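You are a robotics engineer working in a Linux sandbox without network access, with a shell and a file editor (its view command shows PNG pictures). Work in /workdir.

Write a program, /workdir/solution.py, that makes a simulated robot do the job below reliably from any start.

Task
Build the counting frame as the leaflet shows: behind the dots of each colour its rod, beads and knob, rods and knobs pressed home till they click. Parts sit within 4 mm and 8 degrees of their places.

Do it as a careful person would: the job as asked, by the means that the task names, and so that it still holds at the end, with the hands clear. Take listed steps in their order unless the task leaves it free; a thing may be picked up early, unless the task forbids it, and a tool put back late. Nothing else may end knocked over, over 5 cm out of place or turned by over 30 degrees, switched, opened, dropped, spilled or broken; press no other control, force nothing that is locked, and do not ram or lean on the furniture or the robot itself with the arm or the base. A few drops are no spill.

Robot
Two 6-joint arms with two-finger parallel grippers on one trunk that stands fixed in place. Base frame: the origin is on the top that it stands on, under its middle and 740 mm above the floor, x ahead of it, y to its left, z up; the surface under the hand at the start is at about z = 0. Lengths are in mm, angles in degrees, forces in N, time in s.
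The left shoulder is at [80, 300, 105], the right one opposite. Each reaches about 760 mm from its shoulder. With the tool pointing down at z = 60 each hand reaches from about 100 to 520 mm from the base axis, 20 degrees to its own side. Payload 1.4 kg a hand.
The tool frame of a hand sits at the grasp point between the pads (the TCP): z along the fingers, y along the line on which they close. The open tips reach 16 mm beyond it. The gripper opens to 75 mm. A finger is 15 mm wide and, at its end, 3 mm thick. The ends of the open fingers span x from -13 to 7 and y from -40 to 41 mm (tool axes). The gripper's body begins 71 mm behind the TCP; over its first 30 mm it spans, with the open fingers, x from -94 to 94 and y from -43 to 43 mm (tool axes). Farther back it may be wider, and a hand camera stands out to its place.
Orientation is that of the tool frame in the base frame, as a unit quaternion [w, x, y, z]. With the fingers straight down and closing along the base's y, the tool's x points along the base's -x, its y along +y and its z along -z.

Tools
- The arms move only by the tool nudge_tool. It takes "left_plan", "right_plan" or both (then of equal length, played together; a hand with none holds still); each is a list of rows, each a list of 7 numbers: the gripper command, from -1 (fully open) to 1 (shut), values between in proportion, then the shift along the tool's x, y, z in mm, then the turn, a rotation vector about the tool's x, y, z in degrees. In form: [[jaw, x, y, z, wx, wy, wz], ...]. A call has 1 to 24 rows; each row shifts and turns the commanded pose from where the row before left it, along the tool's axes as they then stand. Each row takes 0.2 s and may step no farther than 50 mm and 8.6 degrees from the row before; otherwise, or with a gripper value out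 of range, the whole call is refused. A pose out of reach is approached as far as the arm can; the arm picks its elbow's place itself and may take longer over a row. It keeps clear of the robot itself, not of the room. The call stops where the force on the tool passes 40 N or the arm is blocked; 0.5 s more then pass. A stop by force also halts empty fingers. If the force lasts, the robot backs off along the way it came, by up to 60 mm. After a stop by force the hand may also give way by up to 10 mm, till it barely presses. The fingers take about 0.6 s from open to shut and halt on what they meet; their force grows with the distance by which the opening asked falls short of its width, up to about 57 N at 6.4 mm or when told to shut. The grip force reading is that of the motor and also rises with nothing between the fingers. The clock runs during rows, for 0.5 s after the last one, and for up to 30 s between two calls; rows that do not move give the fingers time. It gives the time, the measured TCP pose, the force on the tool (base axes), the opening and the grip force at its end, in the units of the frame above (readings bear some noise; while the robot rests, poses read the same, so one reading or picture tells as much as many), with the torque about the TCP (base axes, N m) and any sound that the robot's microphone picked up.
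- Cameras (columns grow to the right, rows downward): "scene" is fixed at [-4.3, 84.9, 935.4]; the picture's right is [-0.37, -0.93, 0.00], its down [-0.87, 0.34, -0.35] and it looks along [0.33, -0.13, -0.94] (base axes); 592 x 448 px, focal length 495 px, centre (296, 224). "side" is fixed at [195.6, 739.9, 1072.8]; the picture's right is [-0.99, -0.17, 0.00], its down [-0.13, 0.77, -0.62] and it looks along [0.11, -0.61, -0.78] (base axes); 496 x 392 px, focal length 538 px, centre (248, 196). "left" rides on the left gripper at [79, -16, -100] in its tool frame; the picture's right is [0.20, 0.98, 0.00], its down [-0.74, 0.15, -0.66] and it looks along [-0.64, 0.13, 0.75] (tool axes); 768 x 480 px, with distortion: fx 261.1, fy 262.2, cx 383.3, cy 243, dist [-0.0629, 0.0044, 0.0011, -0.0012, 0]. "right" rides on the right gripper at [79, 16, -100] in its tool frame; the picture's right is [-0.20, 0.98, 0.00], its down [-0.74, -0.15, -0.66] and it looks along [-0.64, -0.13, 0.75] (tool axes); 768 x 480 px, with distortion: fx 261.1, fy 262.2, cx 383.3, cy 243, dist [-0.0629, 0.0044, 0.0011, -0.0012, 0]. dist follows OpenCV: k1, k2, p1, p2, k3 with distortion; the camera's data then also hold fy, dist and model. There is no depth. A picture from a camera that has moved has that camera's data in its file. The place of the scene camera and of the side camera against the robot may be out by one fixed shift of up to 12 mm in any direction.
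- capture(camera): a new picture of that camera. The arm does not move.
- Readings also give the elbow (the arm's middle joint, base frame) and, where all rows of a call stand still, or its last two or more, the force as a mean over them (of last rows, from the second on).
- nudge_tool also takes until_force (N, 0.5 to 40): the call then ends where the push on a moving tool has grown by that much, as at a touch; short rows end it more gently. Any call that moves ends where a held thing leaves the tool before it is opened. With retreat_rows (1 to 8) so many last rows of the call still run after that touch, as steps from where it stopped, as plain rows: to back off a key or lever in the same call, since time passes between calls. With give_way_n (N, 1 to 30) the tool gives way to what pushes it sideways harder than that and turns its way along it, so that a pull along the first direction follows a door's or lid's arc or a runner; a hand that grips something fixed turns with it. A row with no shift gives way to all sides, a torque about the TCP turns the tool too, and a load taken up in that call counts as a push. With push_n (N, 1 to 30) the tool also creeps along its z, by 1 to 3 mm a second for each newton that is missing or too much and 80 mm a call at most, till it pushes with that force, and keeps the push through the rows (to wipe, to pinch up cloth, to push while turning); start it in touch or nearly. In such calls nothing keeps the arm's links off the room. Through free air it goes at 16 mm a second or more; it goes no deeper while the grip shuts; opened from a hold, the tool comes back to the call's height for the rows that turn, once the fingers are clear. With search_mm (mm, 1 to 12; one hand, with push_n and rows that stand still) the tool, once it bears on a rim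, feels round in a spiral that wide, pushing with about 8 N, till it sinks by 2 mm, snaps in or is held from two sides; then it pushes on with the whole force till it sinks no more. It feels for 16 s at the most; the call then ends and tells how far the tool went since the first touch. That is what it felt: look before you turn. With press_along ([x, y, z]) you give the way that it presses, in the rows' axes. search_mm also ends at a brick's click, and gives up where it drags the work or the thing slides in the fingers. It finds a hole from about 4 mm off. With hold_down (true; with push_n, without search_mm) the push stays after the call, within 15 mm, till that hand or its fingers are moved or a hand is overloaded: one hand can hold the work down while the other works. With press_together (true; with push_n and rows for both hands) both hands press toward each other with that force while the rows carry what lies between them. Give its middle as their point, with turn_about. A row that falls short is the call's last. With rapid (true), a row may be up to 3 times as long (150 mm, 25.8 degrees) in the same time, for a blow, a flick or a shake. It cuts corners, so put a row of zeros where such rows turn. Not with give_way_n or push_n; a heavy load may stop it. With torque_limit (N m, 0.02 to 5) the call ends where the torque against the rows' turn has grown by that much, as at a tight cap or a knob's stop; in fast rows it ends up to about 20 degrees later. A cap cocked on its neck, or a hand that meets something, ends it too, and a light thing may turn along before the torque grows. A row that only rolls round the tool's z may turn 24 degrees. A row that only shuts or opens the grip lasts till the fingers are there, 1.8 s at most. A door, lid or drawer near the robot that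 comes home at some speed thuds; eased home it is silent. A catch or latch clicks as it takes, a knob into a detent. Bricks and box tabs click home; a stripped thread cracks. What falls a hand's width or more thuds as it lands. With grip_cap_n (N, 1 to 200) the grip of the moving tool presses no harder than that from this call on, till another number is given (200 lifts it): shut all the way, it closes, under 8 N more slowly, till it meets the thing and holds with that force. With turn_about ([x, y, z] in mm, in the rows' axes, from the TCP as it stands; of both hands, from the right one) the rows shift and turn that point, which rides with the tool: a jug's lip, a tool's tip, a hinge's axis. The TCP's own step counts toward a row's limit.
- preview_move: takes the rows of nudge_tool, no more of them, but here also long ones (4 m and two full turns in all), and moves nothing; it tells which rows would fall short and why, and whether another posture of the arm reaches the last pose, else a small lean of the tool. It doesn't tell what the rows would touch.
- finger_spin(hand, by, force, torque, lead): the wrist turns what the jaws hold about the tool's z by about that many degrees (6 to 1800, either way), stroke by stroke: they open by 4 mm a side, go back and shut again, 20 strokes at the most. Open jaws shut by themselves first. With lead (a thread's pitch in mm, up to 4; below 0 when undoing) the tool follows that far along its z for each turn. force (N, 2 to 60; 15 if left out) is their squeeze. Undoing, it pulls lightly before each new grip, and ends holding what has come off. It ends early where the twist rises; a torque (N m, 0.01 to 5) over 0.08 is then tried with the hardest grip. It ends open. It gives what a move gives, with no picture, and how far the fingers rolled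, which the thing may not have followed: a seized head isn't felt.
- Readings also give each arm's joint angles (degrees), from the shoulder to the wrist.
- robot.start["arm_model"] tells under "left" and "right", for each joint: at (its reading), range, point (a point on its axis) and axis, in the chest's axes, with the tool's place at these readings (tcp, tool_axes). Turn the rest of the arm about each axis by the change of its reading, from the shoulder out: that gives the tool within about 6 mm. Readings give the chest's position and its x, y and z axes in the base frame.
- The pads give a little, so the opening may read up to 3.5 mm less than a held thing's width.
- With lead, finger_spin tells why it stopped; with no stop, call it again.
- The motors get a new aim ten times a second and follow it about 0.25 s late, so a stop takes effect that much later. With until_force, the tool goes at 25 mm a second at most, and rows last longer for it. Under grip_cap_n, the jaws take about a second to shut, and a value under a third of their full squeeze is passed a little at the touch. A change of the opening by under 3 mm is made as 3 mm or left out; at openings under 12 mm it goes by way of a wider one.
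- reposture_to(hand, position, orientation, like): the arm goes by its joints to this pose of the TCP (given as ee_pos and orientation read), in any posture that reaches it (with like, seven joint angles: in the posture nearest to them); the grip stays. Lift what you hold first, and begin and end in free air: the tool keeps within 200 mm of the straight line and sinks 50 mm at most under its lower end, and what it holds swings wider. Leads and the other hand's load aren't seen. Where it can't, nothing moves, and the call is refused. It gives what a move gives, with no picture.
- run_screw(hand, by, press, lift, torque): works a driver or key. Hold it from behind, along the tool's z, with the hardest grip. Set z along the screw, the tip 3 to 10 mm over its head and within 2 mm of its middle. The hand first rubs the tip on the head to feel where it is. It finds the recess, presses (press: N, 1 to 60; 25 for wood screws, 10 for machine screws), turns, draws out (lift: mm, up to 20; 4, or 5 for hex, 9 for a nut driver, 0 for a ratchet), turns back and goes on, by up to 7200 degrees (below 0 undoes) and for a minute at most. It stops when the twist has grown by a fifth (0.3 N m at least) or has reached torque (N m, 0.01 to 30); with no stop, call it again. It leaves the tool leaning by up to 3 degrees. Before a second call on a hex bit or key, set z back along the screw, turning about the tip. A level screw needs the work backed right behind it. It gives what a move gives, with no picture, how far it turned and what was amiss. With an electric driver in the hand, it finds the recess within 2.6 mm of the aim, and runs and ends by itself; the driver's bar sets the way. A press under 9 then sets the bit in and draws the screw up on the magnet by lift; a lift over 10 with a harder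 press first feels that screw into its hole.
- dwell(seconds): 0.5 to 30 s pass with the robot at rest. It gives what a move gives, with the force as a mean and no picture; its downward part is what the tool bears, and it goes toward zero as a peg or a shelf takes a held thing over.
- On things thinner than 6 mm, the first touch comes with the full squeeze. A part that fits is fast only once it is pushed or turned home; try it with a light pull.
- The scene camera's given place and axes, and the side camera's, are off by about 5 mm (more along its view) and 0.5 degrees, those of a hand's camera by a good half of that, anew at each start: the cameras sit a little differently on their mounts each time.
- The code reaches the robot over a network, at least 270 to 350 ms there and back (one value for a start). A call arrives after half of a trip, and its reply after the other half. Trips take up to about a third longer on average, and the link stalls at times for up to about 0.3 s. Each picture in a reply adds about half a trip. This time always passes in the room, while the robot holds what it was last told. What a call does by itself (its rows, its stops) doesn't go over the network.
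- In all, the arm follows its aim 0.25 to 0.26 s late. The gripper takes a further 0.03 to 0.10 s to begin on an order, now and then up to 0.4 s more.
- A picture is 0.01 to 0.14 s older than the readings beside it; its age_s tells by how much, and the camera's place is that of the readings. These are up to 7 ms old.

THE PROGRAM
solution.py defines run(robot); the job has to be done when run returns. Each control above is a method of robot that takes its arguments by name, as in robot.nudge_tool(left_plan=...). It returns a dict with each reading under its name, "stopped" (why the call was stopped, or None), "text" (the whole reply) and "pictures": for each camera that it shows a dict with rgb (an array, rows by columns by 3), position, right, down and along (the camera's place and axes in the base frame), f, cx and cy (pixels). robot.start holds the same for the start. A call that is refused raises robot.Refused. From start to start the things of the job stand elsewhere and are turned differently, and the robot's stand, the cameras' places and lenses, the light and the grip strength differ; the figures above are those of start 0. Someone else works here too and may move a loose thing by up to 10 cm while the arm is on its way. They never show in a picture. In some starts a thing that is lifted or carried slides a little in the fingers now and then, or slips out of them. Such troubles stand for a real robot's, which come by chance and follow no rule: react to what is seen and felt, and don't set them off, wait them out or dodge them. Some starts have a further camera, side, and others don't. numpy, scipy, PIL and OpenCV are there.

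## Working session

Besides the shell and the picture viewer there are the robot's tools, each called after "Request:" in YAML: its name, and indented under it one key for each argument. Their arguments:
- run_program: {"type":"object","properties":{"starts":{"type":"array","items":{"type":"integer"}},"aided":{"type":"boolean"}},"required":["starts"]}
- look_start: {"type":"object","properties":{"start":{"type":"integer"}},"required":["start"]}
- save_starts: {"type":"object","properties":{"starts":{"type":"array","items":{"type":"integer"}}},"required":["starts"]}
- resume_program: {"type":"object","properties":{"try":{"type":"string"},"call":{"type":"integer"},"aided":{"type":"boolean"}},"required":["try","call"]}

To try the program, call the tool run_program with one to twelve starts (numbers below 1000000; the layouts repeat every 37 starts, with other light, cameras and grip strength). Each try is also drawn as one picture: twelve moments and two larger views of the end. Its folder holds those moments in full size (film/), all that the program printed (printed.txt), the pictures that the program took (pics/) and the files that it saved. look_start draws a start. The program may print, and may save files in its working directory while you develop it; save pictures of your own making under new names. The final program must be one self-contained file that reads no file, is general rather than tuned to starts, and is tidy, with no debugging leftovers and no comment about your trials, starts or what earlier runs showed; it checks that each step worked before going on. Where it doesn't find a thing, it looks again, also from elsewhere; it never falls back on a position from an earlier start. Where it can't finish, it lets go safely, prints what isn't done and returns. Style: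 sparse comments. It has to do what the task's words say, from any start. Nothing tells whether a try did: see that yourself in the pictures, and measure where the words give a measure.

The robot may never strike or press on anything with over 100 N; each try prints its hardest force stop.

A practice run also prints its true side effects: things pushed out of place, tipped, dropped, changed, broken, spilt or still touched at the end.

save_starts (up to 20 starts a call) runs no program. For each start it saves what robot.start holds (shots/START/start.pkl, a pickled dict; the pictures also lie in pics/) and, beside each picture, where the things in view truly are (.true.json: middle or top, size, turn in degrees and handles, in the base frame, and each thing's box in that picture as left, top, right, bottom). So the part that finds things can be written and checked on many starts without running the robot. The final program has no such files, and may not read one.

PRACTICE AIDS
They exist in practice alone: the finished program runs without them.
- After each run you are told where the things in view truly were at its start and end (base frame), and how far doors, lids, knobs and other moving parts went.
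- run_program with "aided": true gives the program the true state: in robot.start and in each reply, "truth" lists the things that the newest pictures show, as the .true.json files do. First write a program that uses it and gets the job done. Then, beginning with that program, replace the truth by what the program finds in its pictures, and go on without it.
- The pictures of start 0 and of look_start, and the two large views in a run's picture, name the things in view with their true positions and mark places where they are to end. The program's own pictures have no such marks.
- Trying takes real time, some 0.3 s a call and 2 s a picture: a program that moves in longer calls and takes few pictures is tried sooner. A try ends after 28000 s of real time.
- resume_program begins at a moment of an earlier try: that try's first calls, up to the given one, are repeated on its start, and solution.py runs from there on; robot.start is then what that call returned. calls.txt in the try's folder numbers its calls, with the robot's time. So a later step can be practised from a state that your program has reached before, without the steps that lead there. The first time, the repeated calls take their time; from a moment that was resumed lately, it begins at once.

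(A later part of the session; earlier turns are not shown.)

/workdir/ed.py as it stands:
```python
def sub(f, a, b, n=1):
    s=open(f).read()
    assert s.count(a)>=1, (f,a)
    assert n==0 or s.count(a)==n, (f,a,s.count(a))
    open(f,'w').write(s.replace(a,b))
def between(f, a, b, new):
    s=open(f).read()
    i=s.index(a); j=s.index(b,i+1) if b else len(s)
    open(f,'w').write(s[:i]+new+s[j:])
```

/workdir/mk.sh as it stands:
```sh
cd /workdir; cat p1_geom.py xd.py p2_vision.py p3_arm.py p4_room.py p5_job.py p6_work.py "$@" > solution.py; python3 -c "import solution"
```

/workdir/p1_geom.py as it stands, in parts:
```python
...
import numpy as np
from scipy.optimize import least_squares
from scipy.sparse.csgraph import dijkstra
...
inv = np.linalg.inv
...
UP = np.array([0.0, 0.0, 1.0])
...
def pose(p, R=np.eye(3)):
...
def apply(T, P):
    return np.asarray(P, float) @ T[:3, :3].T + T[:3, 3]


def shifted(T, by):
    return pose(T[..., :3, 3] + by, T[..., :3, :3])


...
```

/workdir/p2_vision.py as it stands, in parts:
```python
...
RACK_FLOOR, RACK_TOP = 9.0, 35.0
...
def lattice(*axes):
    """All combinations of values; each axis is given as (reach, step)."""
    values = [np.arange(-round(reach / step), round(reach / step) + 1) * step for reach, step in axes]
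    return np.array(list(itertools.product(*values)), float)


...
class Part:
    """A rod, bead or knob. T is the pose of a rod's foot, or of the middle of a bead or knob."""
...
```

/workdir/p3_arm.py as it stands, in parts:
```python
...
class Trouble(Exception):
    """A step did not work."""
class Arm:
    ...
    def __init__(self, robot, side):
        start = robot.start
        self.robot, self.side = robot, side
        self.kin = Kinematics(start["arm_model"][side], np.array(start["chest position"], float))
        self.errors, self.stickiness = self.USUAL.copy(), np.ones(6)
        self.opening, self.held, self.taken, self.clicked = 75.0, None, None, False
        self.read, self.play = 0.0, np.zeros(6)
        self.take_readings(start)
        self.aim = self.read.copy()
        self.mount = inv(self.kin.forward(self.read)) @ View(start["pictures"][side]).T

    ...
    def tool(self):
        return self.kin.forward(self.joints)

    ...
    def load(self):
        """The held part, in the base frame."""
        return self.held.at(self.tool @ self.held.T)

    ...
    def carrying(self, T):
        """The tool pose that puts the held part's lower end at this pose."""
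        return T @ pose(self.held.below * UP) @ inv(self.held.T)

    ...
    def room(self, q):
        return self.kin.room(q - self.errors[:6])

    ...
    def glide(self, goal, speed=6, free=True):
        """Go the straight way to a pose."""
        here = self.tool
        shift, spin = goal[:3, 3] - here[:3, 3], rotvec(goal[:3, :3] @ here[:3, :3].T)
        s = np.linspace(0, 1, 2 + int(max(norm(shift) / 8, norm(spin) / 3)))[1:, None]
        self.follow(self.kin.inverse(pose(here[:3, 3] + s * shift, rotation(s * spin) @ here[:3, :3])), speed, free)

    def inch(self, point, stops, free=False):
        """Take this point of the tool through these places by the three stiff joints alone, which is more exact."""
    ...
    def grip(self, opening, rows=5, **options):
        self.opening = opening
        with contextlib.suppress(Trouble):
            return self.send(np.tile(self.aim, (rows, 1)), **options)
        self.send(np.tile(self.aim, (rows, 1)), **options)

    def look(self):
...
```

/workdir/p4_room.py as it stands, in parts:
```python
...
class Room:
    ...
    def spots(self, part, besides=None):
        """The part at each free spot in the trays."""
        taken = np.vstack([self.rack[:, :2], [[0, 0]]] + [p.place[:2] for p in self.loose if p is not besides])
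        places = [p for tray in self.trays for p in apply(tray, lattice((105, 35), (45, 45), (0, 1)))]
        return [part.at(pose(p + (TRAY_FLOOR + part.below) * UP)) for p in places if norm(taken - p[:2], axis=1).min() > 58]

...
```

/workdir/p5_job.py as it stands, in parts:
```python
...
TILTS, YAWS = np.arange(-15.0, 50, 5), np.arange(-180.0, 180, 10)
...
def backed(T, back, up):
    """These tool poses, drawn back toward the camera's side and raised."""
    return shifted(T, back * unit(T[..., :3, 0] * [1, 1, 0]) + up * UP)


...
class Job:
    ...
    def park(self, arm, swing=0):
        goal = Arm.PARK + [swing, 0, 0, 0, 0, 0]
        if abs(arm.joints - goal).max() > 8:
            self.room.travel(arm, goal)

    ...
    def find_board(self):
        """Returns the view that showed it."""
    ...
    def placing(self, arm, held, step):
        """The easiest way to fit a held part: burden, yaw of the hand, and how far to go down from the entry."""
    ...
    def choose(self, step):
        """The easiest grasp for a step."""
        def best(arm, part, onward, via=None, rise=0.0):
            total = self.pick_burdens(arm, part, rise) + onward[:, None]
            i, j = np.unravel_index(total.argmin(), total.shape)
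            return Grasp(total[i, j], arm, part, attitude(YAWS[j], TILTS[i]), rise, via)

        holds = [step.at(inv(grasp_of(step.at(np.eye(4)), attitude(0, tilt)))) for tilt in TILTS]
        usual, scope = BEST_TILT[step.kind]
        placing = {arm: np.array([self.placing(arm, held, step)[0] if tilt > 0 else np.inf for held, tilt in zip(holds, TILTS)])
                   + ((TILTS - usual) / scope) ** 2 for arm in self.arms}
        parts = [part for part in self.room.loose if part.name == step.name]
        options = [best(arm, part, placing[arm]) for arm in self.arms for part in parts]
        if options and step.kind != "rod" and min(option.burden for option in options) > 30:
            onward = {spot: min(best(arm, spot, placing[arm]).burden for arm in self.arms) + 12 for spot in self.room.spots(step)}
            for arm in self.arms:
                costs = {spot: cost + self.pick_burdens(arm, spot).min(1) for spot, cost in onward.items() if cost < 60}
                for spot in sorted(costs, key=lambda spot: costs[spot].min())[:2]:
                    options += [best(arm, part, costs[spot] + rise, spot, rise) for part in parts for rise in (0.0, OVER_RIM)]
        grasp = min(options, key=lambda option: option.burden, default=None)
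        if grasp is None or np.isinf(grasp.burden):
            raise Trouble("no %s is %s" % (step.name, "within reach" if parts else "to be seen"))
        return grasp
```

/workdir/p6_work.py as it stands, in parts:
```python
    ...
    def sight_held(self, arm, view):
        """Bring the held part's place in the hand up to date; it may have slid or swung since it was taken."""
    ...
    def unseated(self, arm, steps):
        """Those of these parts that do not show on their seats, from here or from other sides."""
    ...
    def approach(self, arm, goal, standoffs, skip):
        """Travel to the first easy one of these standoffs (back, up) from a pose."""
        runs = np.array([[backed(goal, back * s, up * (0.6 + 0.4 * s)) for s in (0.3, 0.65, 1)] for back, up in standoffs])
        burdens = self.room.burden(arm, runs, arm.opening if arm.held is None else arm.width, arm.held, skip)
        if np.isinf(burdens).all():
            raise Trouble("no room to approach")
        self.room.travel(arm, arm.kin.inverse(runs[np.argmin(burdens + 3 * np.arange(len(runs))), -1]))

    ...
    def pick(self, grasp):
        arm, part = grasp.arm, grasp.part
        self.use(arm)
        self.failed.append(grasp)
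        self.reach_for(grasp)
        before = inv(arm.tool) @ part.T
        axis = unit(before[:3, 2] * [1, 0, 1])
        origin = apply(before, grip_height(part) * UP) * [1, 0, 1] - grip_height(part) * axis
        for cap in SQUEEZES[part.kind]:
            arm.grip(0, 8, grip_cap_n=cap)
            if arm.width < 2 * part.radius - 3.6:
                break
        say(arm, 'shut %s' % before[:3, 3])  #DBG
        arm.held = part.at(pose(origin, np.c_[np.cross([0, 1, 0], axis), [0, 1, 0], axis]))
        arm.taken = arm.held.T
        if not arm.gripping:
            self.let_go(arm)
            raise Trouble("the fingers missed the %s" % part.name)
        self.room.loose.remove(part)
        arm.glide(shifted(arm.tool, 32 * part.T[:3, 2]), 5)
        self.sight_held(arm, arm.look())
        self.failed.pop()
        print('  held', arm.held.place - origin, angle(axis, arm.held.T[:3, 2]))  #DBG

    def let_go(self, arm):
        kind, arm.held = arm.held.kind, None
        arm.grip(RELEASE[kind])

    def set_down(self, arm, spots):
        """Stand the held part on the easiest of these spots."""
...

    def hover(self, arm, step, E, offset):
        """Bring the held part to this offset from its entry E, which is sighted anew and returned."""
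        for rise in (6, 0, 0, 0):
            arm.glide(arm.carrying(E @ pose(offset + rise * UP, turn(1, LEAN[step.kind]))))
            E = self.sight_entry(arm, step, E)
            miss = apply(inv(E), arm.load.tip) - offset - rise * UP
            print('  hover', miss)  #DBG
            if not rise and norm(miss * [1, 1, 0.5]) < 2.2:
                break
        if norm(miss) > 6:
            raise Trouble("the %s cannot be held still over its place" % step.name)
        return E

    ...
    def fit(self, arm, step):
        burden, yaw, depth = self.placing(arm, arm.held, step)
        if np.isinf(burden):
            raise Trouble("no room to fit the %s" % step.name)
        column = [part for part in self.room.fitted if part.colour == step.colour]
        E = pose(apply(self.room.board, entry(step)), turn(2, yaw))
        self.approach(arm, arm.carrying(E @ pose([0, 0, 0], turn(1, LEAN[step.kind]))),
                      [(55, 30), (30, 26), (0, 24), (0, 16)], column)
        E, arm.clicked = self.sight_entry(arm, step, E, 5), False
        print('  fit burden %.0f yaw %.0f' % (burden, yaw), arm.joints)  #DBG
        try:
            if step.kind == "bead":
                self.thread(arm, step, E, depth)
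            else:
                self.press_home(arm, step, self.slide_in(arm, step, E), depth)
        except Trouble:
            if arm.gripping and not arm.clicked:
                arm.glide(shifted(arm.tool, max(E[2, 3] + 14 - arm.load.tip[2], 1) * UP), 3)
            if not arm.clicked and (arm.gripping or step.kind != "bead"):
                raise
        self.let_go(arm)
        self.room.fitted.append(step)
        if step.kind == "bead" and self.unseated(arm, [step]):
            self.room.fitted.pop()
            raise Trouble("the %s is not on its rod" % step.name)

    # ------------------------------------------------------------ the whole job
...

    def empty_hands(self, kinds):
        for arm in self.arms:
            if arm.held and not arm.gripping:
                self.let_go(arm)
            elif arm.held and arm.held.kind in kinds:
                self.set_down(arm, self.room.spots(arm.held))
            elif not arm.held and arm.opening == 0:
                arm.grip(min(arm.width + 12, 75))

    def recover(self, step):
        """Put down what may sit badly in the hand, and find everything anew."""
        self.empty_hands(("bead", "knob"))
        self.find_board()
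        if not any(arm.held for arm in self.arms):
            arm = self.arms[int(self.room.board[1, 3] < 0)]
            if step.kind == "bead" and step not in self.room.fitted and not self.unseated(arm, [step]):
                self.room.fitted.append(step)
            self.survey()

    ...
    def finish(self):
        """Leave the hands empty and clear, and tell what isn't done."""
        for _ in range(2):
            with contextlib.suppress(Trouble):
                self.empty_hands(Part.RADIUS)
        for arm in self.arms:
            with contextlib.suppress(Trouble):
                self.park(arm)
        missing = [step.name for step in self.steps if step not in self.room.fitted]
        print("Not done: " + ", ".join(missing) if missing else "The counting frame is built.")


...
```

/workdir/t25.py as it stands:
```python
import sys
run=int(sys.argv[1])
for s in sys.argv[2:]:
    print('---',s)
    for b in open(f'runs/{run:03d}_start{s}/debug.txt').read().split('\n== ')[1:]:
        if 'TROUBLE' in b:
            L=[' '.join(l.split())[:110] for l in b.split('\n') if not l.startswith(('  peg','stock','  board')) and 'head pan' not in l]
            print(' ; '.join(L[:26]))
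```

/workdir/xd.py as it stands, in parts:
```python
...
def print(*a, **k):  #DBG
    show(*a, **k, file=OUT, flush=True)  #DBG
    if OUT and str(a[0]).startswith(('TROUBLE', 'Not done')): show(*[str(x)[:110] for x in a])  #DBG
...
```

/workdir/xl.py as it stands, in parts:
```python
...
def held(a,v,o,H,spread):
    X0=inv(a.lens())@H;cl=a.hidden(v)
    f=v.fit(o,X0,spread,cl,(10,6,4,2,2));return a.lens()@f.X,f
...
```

```bash
cd /workdir && cat > e.py <<'E'
from ed import *
sub('p1_geom.py','from scipy.optimize','from scipy.ndimage import maximum_filter1d\nfrom scipy.optimize')
sub('p5_job.py','''        placing = {arm: np.array([self.placing(arm, held, step)[0] if tilt > 0 else np.inf for held, tilt in zip(holds, TILTS)])
                   + ((TILTS - usual) / scope) ** 2 for arm in self.arms}
''','''        placing = {}
        for arm in self.arms:
            burdens = np.array([self.placing(arm, held, step)[0] if tilt > 0 else np.inf for held, tilt in zip(holds, TILTS)])
            if step.kind == "rod":
                # A rod may lean in the rack, and then sits in the hand at the next tilt.
                burdens = np.minimum(maximum_filter1d(burdens, 3), burdens + 25)
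            placing[arm] = burdens + ((TILTS - usual) / scope) ** 2
''')
sub('p3_arm.py','self.opening, self.held, self.taken, self.clicked = 75.0, None, None, False',
 '''self.opening, self.clicked = 75.0, False
        # The held part as it lies in the hand, its pose there when it was taken, and the part where it stood.
        self.held, self.taken, self.source = None, None, None''')
sub('p6_work.py','        arm.taken = arm.held.T\n','        arm.taken, arm.source = arm.held.T, arm.load\n')
sub('p6_work.py','''    def hover(self''','''    def put_back(self, arm):
        """Stand the held rod in its hole in the rack again, feeling round for it."""
        mouth = arm.source.T @ pose((RACK_TOP - RACK_FLOOR) * UP)
        self.approach(arm, arm.carrying(mouth), [(0, 24), (0, 16)], [])
        self.sight_held(arm, arm.look())
        arm.glide(arm.carrying(mouth @ pose(6 * UP)))
        for offset in sorted(lattice((3.6, 1.8), (1.8, 1.8), (0, 1)), key=norm):
            arm.inch(arm.held.tip, [arm.load.tip + 3 * UP, *apply(mouth, offset + np.outer([5, -7], UP))])
            print('  back', apply(inv(mouth), arm.load.tip))  #DBG
            if apply(inv(mouth), arm.load.tip)[2] < -5:
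                arm.inch(arm.held.tip, [arm.load.tip - 16 * mouth[:3, 2]])
                self.let_go(arm)
                self.room.loose.append(arm.source)
                return arm.glide(backed(arm.tool, 45, 25))
        arm.glide(shifted(arm.tool, 15 * UP))
        raise Trouble("the %s does not go back in the rack" % arm.held.name)

    def hover(self''')
sub('p6_work.py','''        self.room.fitted.append(step)
        if step.kind == "bead" and self.unseated(arm, [step]):
            self.room.fitted.pop()
            raise Trouble("the %s is not on its rod" % step.name)
''','''        if step.kind == "bead":
            arm.glide(shifted(arm.tool, np.clip(E[2, 3] + 25 - arm.tool[2, 3], 1, 30) * UP), 8)
        self.room.fitted.append(step)
        if step.kind == "bead" and self.unseated(arm, [step]):
            self.room.fitted.pop()
            raise Trouble("the %s is not on its rod" % step.name)
''')
between('p6_work.py','    def empty_hands','        self.find_board()\n','''    def empty_hands(self, step=None):
        """Put down what the hands hold, but for a rod that can still be fitted in this step."""
        for arm in self.arms:
            if not arm.held:
                if arm.opening == 0:
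                    arm.grip(min(arm.width + 12, 75))
            elif not arm.gripping:
                self.let_go(arm)
            elif arm.held.kind != "rod":
                self.set_down(arm, self.room.spots(arm.held))
            elif not step or np.isinf(self.placing(arm, arm.held, step)[0]):
                self.put_back(arm)

    def recover(self, step):
        """Put down what may sit badly in the hand, and find everything anew."""
        self.empty_hands(step)
''')
sub('p6_work.py','self.empty_hands(Part.RADIUS)','self.empty_hands()')
E
python3 e.py && sh mk.sh && (python3 t6.py 0 > o0.txt & python3 t6.py 1 > o1.txt; wait; cat o0.txt o1.txt | sort -n | cut -c1-170)
```

```text
0 2 8s
1 2 9s
2 2 9s
3 2 9s yb:r10(26)
4 2 9s
5 2 10s
6 2 9s
7 2 9s
8 2 8s
9 2 9s
10 2 8s
11 1 9s
12 2 10s
13 2 18s yb:l10(30)via0
14 2 8s gr:r45(23)
15 2 9s
16 2 8s
17 2 8s
18 2 17s bb:l10(23)via0
19 1 17s bb:l0(22)via0 bb:l10(22)via0
20 2 8s rb:l35(23)
21 2 9s
22 2 9s
24 2 8s
25 2 8s
26 2 9s
27 2 10s
28 2 10s
29 2 8s rb:l35(23)
30 2 9s
31 2 9s
32 2 9s
33 2 10s
34 2 10s bb:r15(25)
35 2 22s bb:l0(23)via0 bb:l10(22)via0
36 2 8s
```

```bash
cd /workdir && cat > e.py <<'E'
from ed import *
sub('p6_work.py','''        arm.glide(shifted(arm.tool, 15 * UP))
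        raise Trouble("the %s does not go back in the rack" % arm.held.name)
''','''        arm.glide(shifted(arm.tool, 15 * UP))
        self.set_down(arm, self.room.spots(arm.held))
''')
E
python3 e.py && cat > xb.py <<'E'


_do = Job.do
def do(self, step):
    if step.kind == "rod" and not getattr(step, 'tested', 0) and step.colour in ('blue', 'yellow'):
        step.tested = 1
        grasp = self.choose(step)
        print('== TEST', step.name)
        self.pick(grasp)
        self.park(grasp.arm)
        self.put_back(grasp.arm)
        self.park(grasp.arm)
    return _do(self, step)
Job.do = do
E
sh mk.sh xb.py
```

```text
(no output)
```

Request:
run_program:
  starts: [25,9,10,12,14,16,19,20]
  aided: true

```text
start 25: the program ran to its end; ended at 2084 s after 772 calls; force stops 0; side effects: none; picture: runs/036_start25/film.png
truly, at the start (base frame, mm): counting frame base middle [319.0, -25.0, 18.0], turned 24.0 degrees; red dough bead middle [383.0, 263.0, 22.0], turned 96.0 degrees; yellow dough bead middle [243.0, -260.0, 22.0], turned 135.0 degrees; yellow dough bead middle [237.0, 247.0, 22.0], turned -76.0 degrees; green dough bead middle [311.0, 252.0, 22.0], turned -170.0 degrees; green dough bead middle [458.0, 268.0, 22.0], turned -29.0 degrees; green dough bead middle [243.0, -338.0, 22.0], turned 104.0 degrees; blue dough bead middle [242.0, 164.0, 22.0], turned -123.0 degrees; blue dough bead middle [320.0, 169.0, 22.0], turned 18.0 degrees; blue dough bead middle [463.0, 187.0, 22.0], turned 159.0 degrees; blue dough bead middle [389.0, 181.0, 22.0], turned -60.0 degrees; red rod middle [452.0, -333.0, 43.0], turned -92.0 degrees; red knob middle [315.0, -343.0, 20.0], turned -92.0 degrees; yellow rod middle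 [457.0, -237.0, 60.0], turned -92.0 degrees; yellow knob middle [385.0, -266.0, 20.0], turned -92.0 degrees; green rod middle [450.0, -381.0, 77.0], turned -92.0 degrees
truly, at the end (base frame, mm): counting frame base middle [371.0, -27.0, 18.0], turned 28.0 degrees; red dough bead middle [275.0, -71.0, 53.0], turned -3.0 degrees; yellow dough bead middle [336.0, -38.0, 53.0], turned -112.0 degrees; yellow dough bead middle [337.0, -37.0, 87.0], turned -163.0 degrees; green dough bead middle [400.0, -5.0, 87.0], turned 137.0 degrees; green dough bead middle [398.0, -4.0, 121.0], turned -66.0 degrees; green dough bead middle [399.0, -5.0, 53.0], turned -178.0 degrees; blue dough bead middle [460.0, 29.0, 155.0], turned -150.0 degrees; blue dough bead middle [461.0, 29.0, 53.0], turned 4.0 degrees; blue dough bead middle [461.0, 29.0, 121.0], turned 148.0 degrees; blue dough bead middle [461.0, 28.0, 87.0], turned -85.0 degrees; red knob middle [275.0, -70.0, 89.0], turned -72.0 degrees; yellow knob middle [337.0, -37.0, 123.0], turned -53.0 degrees; green knob middle [399.0, -4.0, 157.0], turned -53.0 degrees; blue rod middle [460.0, 29.0, 103.0], turned -53.0 degrees; blue knob middle [460.0, 29.0, 191.0], turned -13.0 degrees
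TROUBLE the red rod is not where it was 699.2 45
TROUBLE the yellow bead does not go on its rod 964.0 81
TROUBLE the blue knob is not where it was 1924.5 223

start 9: the program ran to its end; ended at 1836 s after 686 calls; force stops 0; side effects: none; picture: runs/036_start9/film.png
truly, at the start (base frame, mm): counting frame base middle [287.0, -241.0, 18.0], turned -32.0 degrees; red dough bead middle [360.0, 65.0, 22.0], turned 78.0 degrees; yellow dough bead middle [168.0, -457.0, 22.0], turned 130.0 degrees; yellow dough bead middle [216.0, 93.0, 22.0], turned -94.0 degrees; green dough bead middle [288.0, 76.0, 22.0], turned 172.0 degrees; green dough bead middle [433.0, 47.0, 22.0], turned -47.0 degrees; green dough bead middle [162.0, -536.0, 22.0], turned 99.0 degrees; blue dough bead middle [195.0, 13.0, 22.0], turned -141.0 degrees; blue dough bead middle [271.0, -6.0, 22.0], turned 0.0 degrees; blue dough bead middle [413.0, -32.0, 22.0], turned 141.0 degrees; blue dough bead middle [341.0, -16.0, 22.0], turned -78.0 degrees; red rod middle [371.0, -547.0, 43.0], turned -97.0 degrees; red knob middle [233.0, -546.0, 20.0], turned -97.0 degrees; yellow rod middle [383.0, -452.0, 60.0], turned -97.0 degrees; yellow knob middle [310.0, -475.0, 20.0], turned -97.0 degrees; green rod middle [365.0, -594.0, 77.0], turned -97.0 degrees
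truly, at the end (base frame, mm): counting frame base middle [286.0, -242.0, 18.0], turned -32.0 degrees; red dough bead middle [200.0, -179.0, 53.0], turned 152.0 degrees; yellow dough bead middle [260.0, -218.0, 53.0], turned -151.0 degrees; yellow dough bead middle [260.0, -217.0, 87.0], turned -103.0 degrees; green dough bead middle [320.0, -255.0, 53.0], turned 89.0 degrees; green dough bead middle [319.0, -254.0, 121.0], turned -95.0 degrees; green dough bead middle [320.0, -255.0, 87.0], turned 142.0 degrees; blue dough bead middle [379.0, -291.0, 155.0], turned 161.0 degrees; blue dough bead middle [379.0, -292.0, 87.0], turned -60.0 degrees; blue dough bead middle [378.0, -291.0, 121.0], turned 136.0 degrees; blue dough bead middle [380.0, -291.0, 53.0], turned -115.0 degrees; red rod middle [200.0, -180.0, 52.0], turned -36.0 degrees; red knob middle [200.0, -180.0, 89.0], turned -27.0 degrees; yellow rod middle [260.0, -217.0, 69.0], turned -20.0 degrees; yellow knob middle [260.0, -217.0, 123.0], turned -48.0 degrees; green rod middle [319.0, -254.0, 86.0], turned -7.0 degrees
TROUBLE no free spot for the blue rod 439.8 13
TROUBLE no free spot for the yellow rod 688.0 33
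TROUBLE the blue bead is not where it was 1391.0 141

start 10: the program ran to its end; ended at 1783 s after 655 calls; force stops 0; side effects: count bead blue3 broken; count bead blue1 is still touched; picture: runs/036_start10/film.png
truly, at the start (base frame, mm): counting frame base middle [363.0, -129.0, 18.0], turned 88.0 degrees; red dough bead middle [359.0, 191.0, 22.0], turned 89.0 degrees; yellow dough bead middle [189.0, -367.0, 22.0], turned 137.0 degrees; yellow dough bead middle [213.0, 191.0, 22.0], turned -83.0 degrees; green dough bead middle [287.0, 188.0, 22.0], turned -177.0 degrees; green dough bead middle [434.0, 188.0, 22.0], turned -36.0 degrees; green dough bead middle [193.0, -446.0, 22.0], turned 106.0 degrees; blue dough bead middle [208.0, 108.0, 22.0], turned -130.0 degrees; blue dough bead middle [286.0, 105.0, 22.0], turned 11.0 degrees; blue dough bead middle [430.0, 106.0, 22.0], turned 152.0 degrees; blue dough bead middle [357.0, 108.0, 22.0], turned -67.0 degrees; red rod middle [402.0, -431.0, 43.0], turned -90.0 degrees; red knob middle [265.0, -447.0, 20.0], turned -90.0 degrees; yellow rod middle [402.0, -335.0, 60.0], turned -90.0 degrees; yellow knob middle [332.0, -367.0, 20.0], turned -90.0 degrees; green rod middle [402.0, -479.0, 77.0], turned -90.0 degrees
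truly, at the end (base frame, mm): counting frame base middle [363.0, -129.0, 18.0], turned 88.0 degrees; red dough bead middle [352.0, -233.0, 53.0], turned 51.0 degrees; yellow dough bead middle [354.0, -163.0, 53.0], turned -153.0 degrees; yellow dough bead middle [353.0, -164.0, 87.0], turned -55.0 degrees; green dough bead middle [356.0, -93.0, 87.0], turned 113.0 degrees; green dough bead middle [357.0, -93.0, 121.0], turned -99.0 degrees; green dough bead middle [356.0, -94.0, 53.0], turned -176.0 degrees; blue dough bead middle [297.0, 289.0, 454.0], turned -103.0 degrees; blue dough bead middle [360.0, -23.0, 53.0], turned 0.0 degrees; blue dough bead middle [360.0, -24.0, 121.0], turned 119.0 degrees; blue dough bead middle [361.0, -24.0, 87.0], turned -90.0 degrees; red rod middle [351.0, -233.0, 52.0], turned -57.0 degrees; red knob middle [266.0, -447.0, 20.0], turned -90.0 degrees; yellow rod middle [354.0, -164.0, 69.0], turned -138.0 degrees; yellow knob middle [333.0, -367.0, 20.0], turned -90.0 degrees; green rod middle [357.0, -94.0, 86.0], turned -7.0 degrees
TROUBLE no free spot for the blue rod 426.5 13
TROUBLE no free spot for the yellow rod 688.1 33
TROUBLE the red bead does not go on its rod 896.9 64
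TROUBLE the blue bead is not on its rod 1625.5 178
TROUBLE the blue bead does not go on its rod 1773.1 203
TROUBLE no free spot for the blue bead 1773.1 203
TROUBLE no free spot for the blue bead 1773.1 203
TROUBLE no free spot for the blue bead 1773.1 203
Not done: blue bead, blue bead, red knob, yellow knob, green knob, blue knob

start 12: the program ran to its end; ended at 1929 s after 770 calls; force stops 0; side effects: none; picture: runs/036_start12/film.png
truly, at the start (base frame, mm): counting frame base middle [268.0, -151.0, 18.0], turned -159.0 degrees; red dough bead middle [314.0, 146.0, 22.0], turned 96.0 degrees; yellow dough bead middle [271.0, -346.0, 22.0], turned 133.0 degrees; yellow dough bead middle [169.0, 128.0, 22.0], turned -76.0 degrees; green dough bead middle [243.0, 134.0, 22.0], turned -170.0 degrees; green dough bead middle [389.0, 152.0, 22.0], turned -29.0 degrees; green dough bead middle [270.0, -425.0, 22.0], turned 102.0 degrees; blue dough bead middle [174.0, 45.0, 22.0], turned -123.0 degrees; blue dough bead middle [252.0, 51.0, 22.0], turned 18.0 degrees; blue dough bead middle [395.0, 71.0, 22.0], turned 159.0 degrees; blue dough bead middle [322.0, 63.0, 22.0], turned -60.0 degrees; red rod middle [479.0, -423.0, 43.0], turned -94.0 degrees; red knob middle [342.0, -431.0, 20.0], turned -94.0 degrees; yellow rod middle [485.0, -327.0, 60.0], turned -94.0 degrees; yellow knob middle [413.0, -355.0, 20.0], turned -94.0 degrees; green rod middle [476.0, -471.0, 77.0], turned -94.0 degrees
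truly, at the end (base frame, mm): counting frame base middle [268.0, -151.0, 18.0], turned -159.0 degrees; red dough bead middle [368.0, -121.0, 53.0], turned 26.0 degrees; yellow dough bead middle [304.0, -146.0, 53.0], turned -157.0 degrees; yellow dough bead middle [305.0, -145.0, 87.0], turned -115.0 degrees; green dough bead middle [238.0, -171.0, 87.0], turned 163.0 degrees; green dough bead middle [238.0, -169.0, 121.0], turned -123.0 degrees; green dough bead middle [238.0, -170.0, 53.0], turned -174.0 degrees; blue dough bead middle [172.0, -194.0, 121.0], turned -168.0 degrees; blue dough bead middle [172.0, -195.0, 53.0], turned -25.0 degrees; blue dough bead middle [172.0, -195.0, 155.0], turned -155.0 degrees; blue dough bead middle [172.0, -196.0, 87.0], turned -87.0 degrees; red rod middle [369.0, -121.0, 52.0], turned -24.0 degrees; red knob middle [369.0, -121.0, 89.0], turned -43.0 degrees; yellow rod middle [304.0, -145.0, 69.0], turned -46.0 degrees; yellow knob middle [304.0, -145.0, 123.0], turned -42.0 degrees; green rod middle [238.0, -170.0, 86.0], turned 86.0 degrees
TROUBLE no room to approach 1139.0 120
TROUBLE no room to approach 1410.0 158

start 14: the program ran to its end; ended at 1759 s after 657 calls; force stops 0; side effects: none; picture: runs/036_start14/film.png
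truly, at the start (base frame, mm): counting frame base middle [273.0, -15.0, 18.0], turned -169.0 degrees; red dough bead middle [387.0, 297.0, 22.0], turned 90.0 degrees; yellow dough bead middle [212.0, -287.0, 22.0], turned 137.0 degrees; yellow dough bead middle [241.0, 295.0, 22.0], turned -82.0 degrees; green dough bead middle [315.0, 293.0, 22.0], turned -176.0 degrees; green dough bead middle [462.0, 294.0, 22.0], turned -35.0 degrees; green dough bead middle [216.0, -366.0, 22.0], turned 106.0 degrees; blue dough bead middle [237.0, 213.0, 22.0], turned -129.0 degrees; blue dough bead middle [315.0, 210.0, 22.0], turned 12.0 degrees; blue dough bead middle [459.0, 213.0, 22.0], turned 153.0 degrees; blue dough bead middle [385.0, 214.0, 22.0], turned -66.0 degrees; red rod middle [425.0, -353.0, 43.0], turned -90.0 degrees; red knob middle [288.0, -368.0, 20.0], turned -90.0 degrees; yellow rod middle [425.0, -257.0, 60.0], turned -90.0 degrees; yellow knob middle [355.0, -288.0, 20.0], turned -90.0 degrees; green rod middle [425.0, -399.0, 77.0], turned -90.0 degrees
truly, at the end (base frame, mm): counting frame base middle [273.0, -15.0, 18.0], turned -169.0 degrees; red dough bead middle [377.0, 0.0, 53.0], turned 70.0 degrees; yellow dough bead middle [309.0, -16.0, 53.0], turned -150.0 degrees; yellow dough bead middle [308.0, -14.0, 87.0], turned -134.0 degrees; green dough bead middle [240.0, -28.0, 53.0], turned 106.0 degrees; green dough bead middle [240.0, -29.0, 87.0], turned -118.0 degrees; green dough bead middle [241.0, -28.0, 121.0], turned -124.0 degrees; blue dough bead middle [171.0, -42.0, 155.0], turned 155.0 degrees; blue dough bead middle [171.0, -42.0, 53.0], turned -42.0 degrees; blue dough bead middle [171.0, -41.0, 87.0], turned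 95.0 degrees; blue dough bead middle [172.0, -43.0, 121.0], turned -126.0 degrees; red rod middle [377.0, -1.0, 52.0], turned -40.0 degrees; red knob middle [377.0, -1.0, 89.0], turned -51.0 degrees; yellow rod middle [308.0, -15.0, 69.0], turned -61.0 degrees; yellow knob middle [308.0, -15.0, 123.0], turned -41.0 degrees; green rod middle [240.0, -29.0, 86.0], turned 70.0 degrees
TROUBLE no free spot for the blue rod 447.6 13

start 16: the program ran to its end; ended at 1995 s after 784 calls; force stops 0; side effects: none; picture: runs/036_start16/film.png
truly, at the start (base frame, mm): counting frame base middle [226.0, -38.0, 18.0], turned -22.0 degrees; red dough bead middle [359.0, 271.0, 22.0], turned 80.0 degrees; yellow dough bead middle [182.0, -288.0, 22.0], turned 139.0 degrees; yellow dough bead middle [214.0, 294.0, 22.0], turned -92.0 degrees; green dough bead middle [286.0, 279.0, 22.0], turned 174.0 degrees; green dough bead middle [432.0, 255.0, 22.0], turned -45.0 degrees; green dough bead middle [189.0, -367.0, 22.0], turned 108.0 degrees; blue dough bead middle [196.0, 214.0, 22.0], turned -139.0 degrees; blue dough bead middle [272.0, 197.0, 22.0], turned 2.0 degrees; blue dough bead middle [415.0, 176.0, 22.0], turned 143.0 degrees; blue dough bead middle [343.0, 189.0, 22.0], turned -76.0 degrees; red rod middle [397.0, -344.0, 43.0], turned -88.0 degrees; red knob middle [261.0, -365.0, 20.0], turned -88.0 degrees; yellow rod middle [394.0, -248.0, 60.0], turned -88.0 degrees; yellow knob middle [325.0, -283.0, 20.0], turned -88.0 degrees; green rod middle [399.0, -392.0, 77.0], turned -88.0 degrees
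truly, at the end (base frame, mm): counting frame base middle [247.0, -114.0, 18.0], turned -9.0 degrees; red dough bead middle [145.0, -90.0, 53.0], turned -107.0 degrees; yellow dough bead middle [214.0, -102.0, 53.0], turned -81.0 degrees; yellow dough bead middle [214.0, -102.0, 87.0], turned -142.0 degrees; green dough bead middle [283.0, -112.0, 53.0], turned 144.0 degrees; green dough bead middle [282.0, -112.0, 87.0], turned -63.0 degrees; green dough bead middle [283.0, -113.0, 121.0], turned 89.0 degrees; blue dough bead middle [353.0, -123.0, 155.0], turned -179.0 degrees; blue dough bead middle [353.0, -123.0, 53.0], turned -45.0 degrees; blue dough bead middle [353.0, -123.0, 121.0], turned 85.0 degrees; blue dough bead middle [352.0, -123.0, 87.0], turned -115.0 degrees; red rod middle [145.0, -91.0, 52.0], turned -8.0 degrees; red knob middle [145.0, -91.0, 89.0], turned -17.0 degrees; yellow rod middle [214.0, -102.0, 69.0], turned -19.0 degrees; yellow knob middle [214.0, -102.0, 123.0], turned -37.0 degrees; green rod middle [283.0, -112.0, 86.0], turned -8.0 degrees
TROUBLE no free spot for the yellow rod 673.9 35
TROUBLE the right arm was stopped: stopped in row 11 (right hand): the held thing left the tool; the commanded pose is 1192.3 110

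start 19: the program ran to its end; ended at 1971 s after 745 calls; force stops 0; side effects: none; picture: runs/036_start19/film.png
truly, at the start (base frame, mm): counting frame base middle [365.0, -32.0, 18.0], turned -102.0 degrees; red dough bead middle [415.0, 289.0, 22.0], turned 90.0 degrees; yellow dough bead middle [253.0, -277.0, 22.0], turned 137.0 degrees; yellow dough bead middle [268.0, 287.0, 22.0], turned -82.0 degrees; green dough bead middle [342.0, 285.0, 22.0], turned -176.0 degrees; green dough bead middle [490.0, 286.0, 22.0], turned -35.0 degrees; green dough bead middle [257.0, -356.0, 22.0], turned 106.0 degrees; blue dough bead middle [264.0, 204.0, 22.0], turned -129.0 degrees; blue dough bead middle [343.0, 202.0, 22.0], turned 12.0 degrees; blue dough bead middle [487.0, 205.0, 22.0], turned 153.0 degrees; blue dough bead middle [413.0, 206.0, 22.0], turned -66.0 degrees; red rod middle [465.0, -342.0, 43.0], turned -90.0 degrees; red knob middle [328.0, -357.0, 20.0], turned -90.0 degrees; yellow rod middle [466.0, -246.0, 60.0], turned -90.0 degrees; yellow knob middle [396.0, -278.0, 20.0], turned -90.0 degrees; green knob middle [331.0, -280.0, 20.0], turned -90.0 degrees
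truly, at the end (base frame, mm): counting frame base middle [364.0, -32.0, 18.0], turned -102.0 degrees; red dough bead middle [393.0, 69.0, 53.0], turned 0.0 degrees; yellow dough bead middle [378.0, 0.0, 53.0], turned -143.0 degrees; yellow dough bead middle [378.0, 2.0, 87.0], turned -174.0 degrees; green dough bead middle [364.0, -67.0, 87.0], turned 107.0 degrees; green dough bead middle [364.0, -68.0, 121.0], turned -107.0 degrees; green dough bead middle [363.0, -68.0, 53.0], turned 180.0 degrees; blue dough bead middle [350.0, -136.0, 121.0], turned 138.0 degrees; blue dough bead middle [348.0, -136.0, 53.0], turned -16.0 degrees; blue dough bead middle [349.0, -135.0, 155.0], turned 83.0 degrees; blue dough bead middle [348.0, -136.0, 87.0], turned -136.0 degrees; red knob middle [393.0, 70.0, 89.0], turned -29.0 degrees; yellow knob middle [378.0, 1.0, 123.0], turned -50.0 degrees; green knob middle [364.0, -67.0, 157.0], turned -50.0 degrees; blue knob middle [349.0, -136.0, 191.0], turned -49.0 degrees; red dropper stem middle [464.0, 413.0, 56.0], turned -90.0 degrees
TROUBLE the green bead is not where it was 952.4 84

start 20: the program ran to its end; ended at 1729 s after 675 calls; force stops 0; side effects: none; picture: runs/036_start20/film.png
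truly, at the start (base frame, mm): counting frame base middle [345.0, -37.0, 18.0], turned 132.0 degrees; red dough bead middle [397.0, 280.0, 22.0], turned 93.0 degrees; yellow dough bead middle [267.0, -272.0, 22.0], turned 134.0 degrees; yellow dough bead middle [251.0, 271.0, 22.0], turned -79.0 degrees; green dough bead middle [325.0, 273.0, 22.0], turned -173.0 degrees; green dough bead middle [472.0, 282.0, 22.0], turned -32.0 degrees; green dough bead middle [266.0, -351.0, 22.0], turned 103.0 degrees; blue dough bead middle [251.0, 189.0, 22.0], turned -126.0 degrees; blue dough bead middle [329.0, 190.0, 22.0], turned 15.0 degrees; blue dough bead middle [473.0, 200.0, 22.0], turned 156.0 degrees; blue dough bead middle [400.0, 197.0, 22.0], turned -63.0 degrees; red rod middle [476.0, -348.0, 43.0], turned -93.0 degrees; red knob middle [338.0, -356.0, 20.0], turned -93.0 degrees; yellow rod middle [481.0, -252.0, 60.0], turned -93.0 degrees; yellow knob middle [409.0, -280.0, 20.0], turned -93.0 degrees; green knob middle [344.0, -280.0, 20.0], turned -93.0 degrees
truly, at the end (base frame, mm): counting frame base middle [345.0, -37.0, 18.0], turned 132.0 degrees; red dough bead middle [409.0, -120.0, 53.0], turned 44.0 degrees; yellow dough bead middle [362.0, -68.0, 53.0], turned 132.0 degrees; yellow dough bead middle [364.0, -68.0, 87.0], turned -131.0 degrees; green dough bead middle [318.0, -16.0, 87.0], turned 165.0 degrees; green dough bead middle [317.0, -16.0, 53.0], turned -63.0 degrees; green dough bead middle [317.0, -16.0, 121.0], turned 174.0 degrees; blue dough bead middle [269.0, 37.0, 155.0], turned -178.0 degrees; blue dough bead middle [270.0, 37.0, 53.0], turned -29.0 degrees; blue dough bead middle [270.0, 35.0, 121.0], turned 115.0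 degrees; blue dough bead middle [269.0, 37.0, 87.0], turned -93.0 degrees; red rod middle [409.0, -120.0, 52.0], turned -53.0 degrees; red knob middle [409.0, -120.0, 89.0], turned -52.0 degrees; yellow rod middle [363.0, -68.0, 69.0], turned -62.0 degrees; yellow knob middle [363.0, -68.0, 123.0], turned -54.0 degrees; green rod middle [316.0, -16.0, 86.0], turned 17.0 degrees
TROUBLE no free spot for the blue rod 420.9 13
```

```bash
cd /workdir && for s in 25 9 10 12 14 16 19 20; do echo "-- $s"; awk '/^== TEST/{p=1;printf "\n%s %s: ",$3,$4;next} /^==/{p=0} p&&/back|held/{printf "%s ",$0}' runs/036_start$s/debug.txt | tr -s ' ' | sed 's/back //g' | cut -c1-330; echo; done; python3 t25.py 36 10 | tail -2
```

```text
-- 25

blue rod: held [ 2.5 -1.3 -3.8] 2.1735845099205484 [4.9 1.4 0.2] [-2.9 -0.4 -8.3] 
yellow rod: held [ 2.2 -0.7 -2.5] 3.400330861315369 [ 4.8 -0.6 1.4] [-0.8 -1.1 -0.2] [ 5.1 -2.6 1.5] [ 3.7 -0. 1.5] [ 5.6 -0.1 1.3] [-1.6 -1.7 -4.3] [-2.3 -1.4 -6.5] 

-- 9

blue rod: held [ 3. -3.5 -1. ] 1.9817067032691547 [ 5.7 -3.9 1. ] [ 3.9 -1.4 1.1] [ 3.7 -2.4 1.3] [7.7 0.5 1. ] [ 9.2 -0.3 1. ] [ 3.4 -3.2 1.3] [3.9 0.8 1.2] [ 6.3 -3.6 0.8] [9.3 0.9 0.9] [ 3.2 -1.4 1.1] [ 9.4 -1.4 0.7] [ 4.3 -4.3 0.9] [ 2.5 -0.6 0.8] [11.5 -3.9 0.4] [12. -1.1 0.5] 
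yellow rod: held [ 3.3 -0.6 -1.7] 4.030363394109444 [ 1.3 -0.7 2.2] [ 4.5 -0.9 2.1] [ 3.3 -2. 2.2] [5.5 1.8 1.9] [4.8 0.7 1.8] [ 1.7 -1.7 2.1] [3.7 1.3 2. ] [ 8.7 -3.1 2.1] [7.3 1.7 1.9] [-0.4 0. 1.5] [ 5.6 -0.7 2.2] [ 1.3 -2.7 2. ] [4.7 1.6 2. ] [ 9.3 -3.7 2.1] [9. 0.6 1.8] 

-- 10

blue rod: held [ 1. -0.5 -1. ] 0.7165807361547886 [ 0.9 -1.4 0.9] [ 6.6 -0.4 2.1] [ 2.2 -0.8 1.9] [7.8 3.5 1.9] [8.9 1.9 1.9] [ 2.3 -0.4 2.1] [2.7 5.1 2. ] [6.2 0.5 2.1] [8.9 5. 1.6] [0.1 2.8 1.9] [8.6 2.5 1.9] [2.2 1.9 2.2] [3.5 2.2 2.1] [9.9 2.4 2. ] [11. 2.5 1.9] 
yellow rod: held [ 2.5 -0.5 0.7] 2.5829967930718554 [ 0.7 -1.3 -0.6] [ 4. 0.3 -0.1] [ 6.4 -0.6 -0.2] [4. 3.7 0.1] [ 8. 0.6 -0.4] [ 4.5 0.1 -0.4] [2.6 3.3 0. ] [ 5.5 0.2 -0. ] [ 9.3 4.6 -0.4] [0.3 3. 0.2] [ 6.1 2.2 -0.4] [ 0.6 0.9 -0.8] [ 1.8 4.4 -0. ] [ 6.9 3.7 -0.4] [11. 3.6 -0.7] 

-- 12

blue rod: held [ 2.6 0.2 -0.3] 1.2230688666766236 [ 1.2 -0.3 0.4] [-1.1 -0.4 -9.2] 
yellow rod: held [-1. 0.1 0.7] 1.2984836978826126 [-0.1 -0.6 -7.6] 

-- 14

blue rod: held [ 3.9 0.5 -0.6] 1.8351137562290318 [ 3.4 1. -0.1] [ 0.6 -0. -0.8] [ 4.9 -1.7 -0.4] [ 5.2 3.2 -0.4] [ 6.9 0.8 -0.4] [ 4.5 -0.5 -0.3] [ 4.3 2.4 -0.1] [ 6. -0.9 -0.4] [ 7.4 3.4 -0.5] [ 2.4 0.6 -0.1] [ 7.9 0.9 -0.5] [ 5.4 -0.6 -0.3] [ 2.7 4.6 -0.3] [10.7 -0.9 -0.5] [11.1 4.1 -0.6] 
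yellow rod: held [3.6 0.5 0.1] 3.918543012025274 [2.8 1.2 1.2] [ 5.3 -1. 1.1] [ 6.2 -1.6 1.2] [5.2 2. 1. ] [ 6.5 -0.3 1. ] [ 1.3 -1.1 0.2] [3.2 2.4 1. ] [ 6.3 -0.8 1.1] [7.9 3.1 1.1] [ 0. 0.8 -7. ] 

-- 16

blue rod: held [ 1.6 0.2 -0.4] 0.7962538345705866 [ 0.4 -0.8 -6.9] 
yellow rod: held [ 4.3 -0.3 0.3] 4.465000654397163 [ 0.8 0.2 -1.7] [ 4.9 0.7 -0.6] [ 6.1 -1.1 -0.9] [ 4.8 4. -0.8] [ 4.7 1.4 -0.7] [ 2.2 -1. -0.9] [ 2.3 2.3 -0.4] [ 6.5 -1. -0.7] [ 6.2 4. -0.6] [ 0.6 0.7 -1.5] [ 9.8 0.3 -0.9] [ 2.2 -0.2 -0.9] [-0.9 6.4 0.4] [ 8.5 1. -1. ] [ 6.8 6.4 -0.8] 

-- 19

blue rod: held [1.2 0.5 1.6] 0.2959696880202958 [ 1.6 -0.4 -5.2] 
yellow rod: held [3.6 0.2 0.1] 3.7651619483468783 [ 0.6 -0.1 -6.6] 

-- 20

blue rod: held [ 3.1 -0.2 0.9] 1.2650519851021158 [ 1.6 -2.1 -2.3] [ 3.3 1.2 -0.9] [ 4.9 -0.9 -1. ] [ 5.5 3.3 -0.9] [ 7.1 1.5 -1.2] [ 3.3 0.2 -0.6] [ 4.9 3.8 -0.8] [ 7.2 0.2 -1.1] [ 8.2 3.6 -1.2] [ 1.5 2.8 -0.5] [10.3 1.4 -1.4] [ 3.5 0.4 -0.6] [ 2.7 4.4 -0.6] [10.2 1.8 -0.5] [10.8 0.4 -1.2] 
yellow rod: held [ 2.7 0.1 -0.2] 3.1901280205095253 [ 1.8 -0.9 -2.1] [ 1.7 -0.6 -3.4] [ 1.4 -2.1 -4.9] [ 1.2 -0.1 -5.2] 

blue bead left burden 5 tilt 25 1548.0 [417.4 124.7 22. ] ; seen [-2. 1.6 -1.7] 1.0 1.0 ; seen [ 0.2 -0.7 -0.3] 1.0 1.0 ; seen [ 0.4 -0.3 0.2] 0.93 0.97 ; miss [ 0.8 -1.3 -0. ] ; shut [-0.2 -1.3 5. ] p [414.2 127.8 23.8] F [0.2, 0.0, 3.8] w 33.9 g 19.9 ; held [-1.5 0.3 0.4] 2.03636741707637e-05 ; fit burden 0 yaw -50 [-45.1 13.2 64.7 77.2 -2. -3.9] ; hover [ 0.1 -1.6 -0.2] ; hover [-0.6 -0.5 0.1] ; thread [ 2.5 0.4 -11.6] ; down [ 8.5 1. 14.1] p [360.3 -11.7 141.2] F [2.4, -2.9, 3.1] w 29.8 g 1.2 ; painted blue bead 0.53 ; painted blue bead 0.44 ; painted blue bead 0.42 ; painted blue bead 0.5 ; TROUBLE the blue bead is not on its rod 1625.5 178 ; Trying again: the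 blue bead is not on its rod ; painted blue bead 0.0 ; painted blue bead 0.4 ; painted blue bead 0.43 ; painted blue bead 0.51
blue bead left burden 6 tilt 25 1706.0 [195.1 116.9 22. ] ; seen [ 0.8 -2. 3.3] 0.95 1.0 ; seen [-1.7 -0. 0.5] 0.95 1.0 ; seen [0.3 0.1 0.1] 0.89 0.93 ; miss [ 0.8 -1. -0.5] ; shut [-0.2 -1.1 4.5] p [193.1 116.7 29.5] F [-1.7, 0.9, 1.6] w 40.0 g 2.6 ; held [-0.8 0.2 0.3] 3.030573826829513e-05 ; fit burden 0 yaw -50 [-45.5 14. 63.2 78.1 -1.7 -3.8] ; hover [-5.8 0.1 9. ] ; hover [ 0.4 0.4 16. ] ; hover [9.8 0.8 1.4] ; hover [ 4. -0.8 0.6] ; thread [ 1.4 0.8 -3.5] ; thread [ 1.4 0.2 -3.7] ; TROUBLE the blue bead does not go on its rod 1773.1 203 ; Trying again: the blue bead does not go on its rod ; TROUBLE no free spot for the blue bead 1773.1 203 ; Trying again: no free spot for the blue bead ; TROUBLE no free spot for the blue bead 1773.1 203 ; Trying again: no free spot for the blue bead ; TROUBLE no free spot for the blue bead 1773.1 203 ; Giving up: no free spot for the blue bead ; Not done: blue bead, blue bead, red knob, yellow knob, green knob, blue knob ; 
```

```bash
cd /workdir && cat t16.py t29.py; python3 t16.py 36 10 1560 1600 | cut -c1-170; grep -n '^trays\|^stock' runs/036_start10/debug.txt | cut -c1-200
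```

```text
import pickle,sys,numpy as np,glob
run,s,t0,t1=int(sys.argv[1]),int(sys.argv[2]),float(sys.argv[3]),float(sys.argv[4])
for c in pickle.load(open(f'runs/{run:03d}_start{s}/calls.pkl','rb')):
    if t0<=c[0]<=t1: print(c[0],c[1],'cmd',c[2],'w',c[3],'g',c[4],'F',c[5],'p',c[6],[x[:70] for x in c[7]])
import pickle,sys,glob,numpy as np
for run in map(int,sys.argv[1:]):
  for d in sorted(glob.glob(f'runs/{run:03d}_start*/calls.pkl')):
    C=pickle.load(open(d,'rb'));cur={'left':[],'right':[]};print(d[5:16])
    for c in C:
        k=cur[c[1]]
        if c[2]==0: k.append(c)
        elif k:
            if k[0][3]>33 :
                s=[];last=None
                for x in k:
                    if last is None or abs(x[3]-last[3])>0.35 or abs(x[4]-last[4])>0.9 or x[7]: s.append('%.1f/%.1f%s'%(x[3],x[4],'*' if any('left the' in t for t in x[7]) else ''));last=x
                print('  ',k[0][0],k[0][1][0],*s,'end %.1f/%.1f'%(k[-1][3],k[-1][4]),len(k))
            k.clear()
1562.5 left cmd 57.0 w 57.0 g 0.1 F [0.1, -0.1, 1.6] p [426.9, 98.0, 39.7] []
1566.8 left cmd 0 w 33.9 g 19.9 F [0.2, 0.0, 3.8] p [426.7, 98.1, 38.9] []
1570.0 left cmd 0 w 29.8 g 5.8 F [-3.5, 0.3, -3.3] p [426.1, 99.8, 69.9] []
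1576.4 left cmd 0 w 30.1 g 5.5 F [3.0, -2.9, 0.2] p [330.5, 10.9, 236.3] []
1578.0 left cmd 0 w 30.1 g 5.8 F [0.4, 0.6, -3.3] p [316.3, 8.4, 250.0] []
1582.6 left cmd 0 w 30.1 g 5.4 F [-3.6, 4.4, -6.1] p [349.9, -36.7, 235.3] []
1585.2 left cmd 0 w 30.1 g 5.2 F [4.2, -5.4, 4.1] p [352.4, -34.4, 230.4] []
1589.8 left cmd 0 w 30.1 g 4.8 F [-5.2, 3.9, -4.5] p [354.5, -36.2, 210.7] []
1596.0 left cmd 0 w 29.8 g 5.1 F [1.8, -2.8, 7.0] p [356.0, -39.3, 208.8] []
3:stock 18 [('red rod', 0.9)] rest [('green knob', 0.7), ('yellow knob', 0.7), ('red knob', 0.7), ('blue knob', 0.5), ('blue knob', 0.5), ('blue knob', 0.5), ('blue knob', 0.5), ('yellow knob', 0.5), 
4:trays [(np.float64(212.0), np.float64(0.95), array([308.9, 161.2])), (np.float64(174.0), np.float64(0.99), array([ 292.2, -393.2]))]
142:stock 14 [] rest [('blue knob', 0.8), ('yellow knob', 0.9), ('green knob', 0.7), ('blue knob', 0.5), ('blue knob', 0.5), ('blue knob', 0.5), ('blue knob', 0.5), ('yellow bead', 0.5), ('yellow knob
324:stock 6 [('blue bead', 0.1)] rest [('blue knob', 0.8), ('blue knob', 0.5), ('yellow knob', 0.5), ('green knob', 0.5), ('blue knob', 0.5), ('blue knob', 0.5), ('blue knob', 0.4), ('blue knob', 0.4)
```

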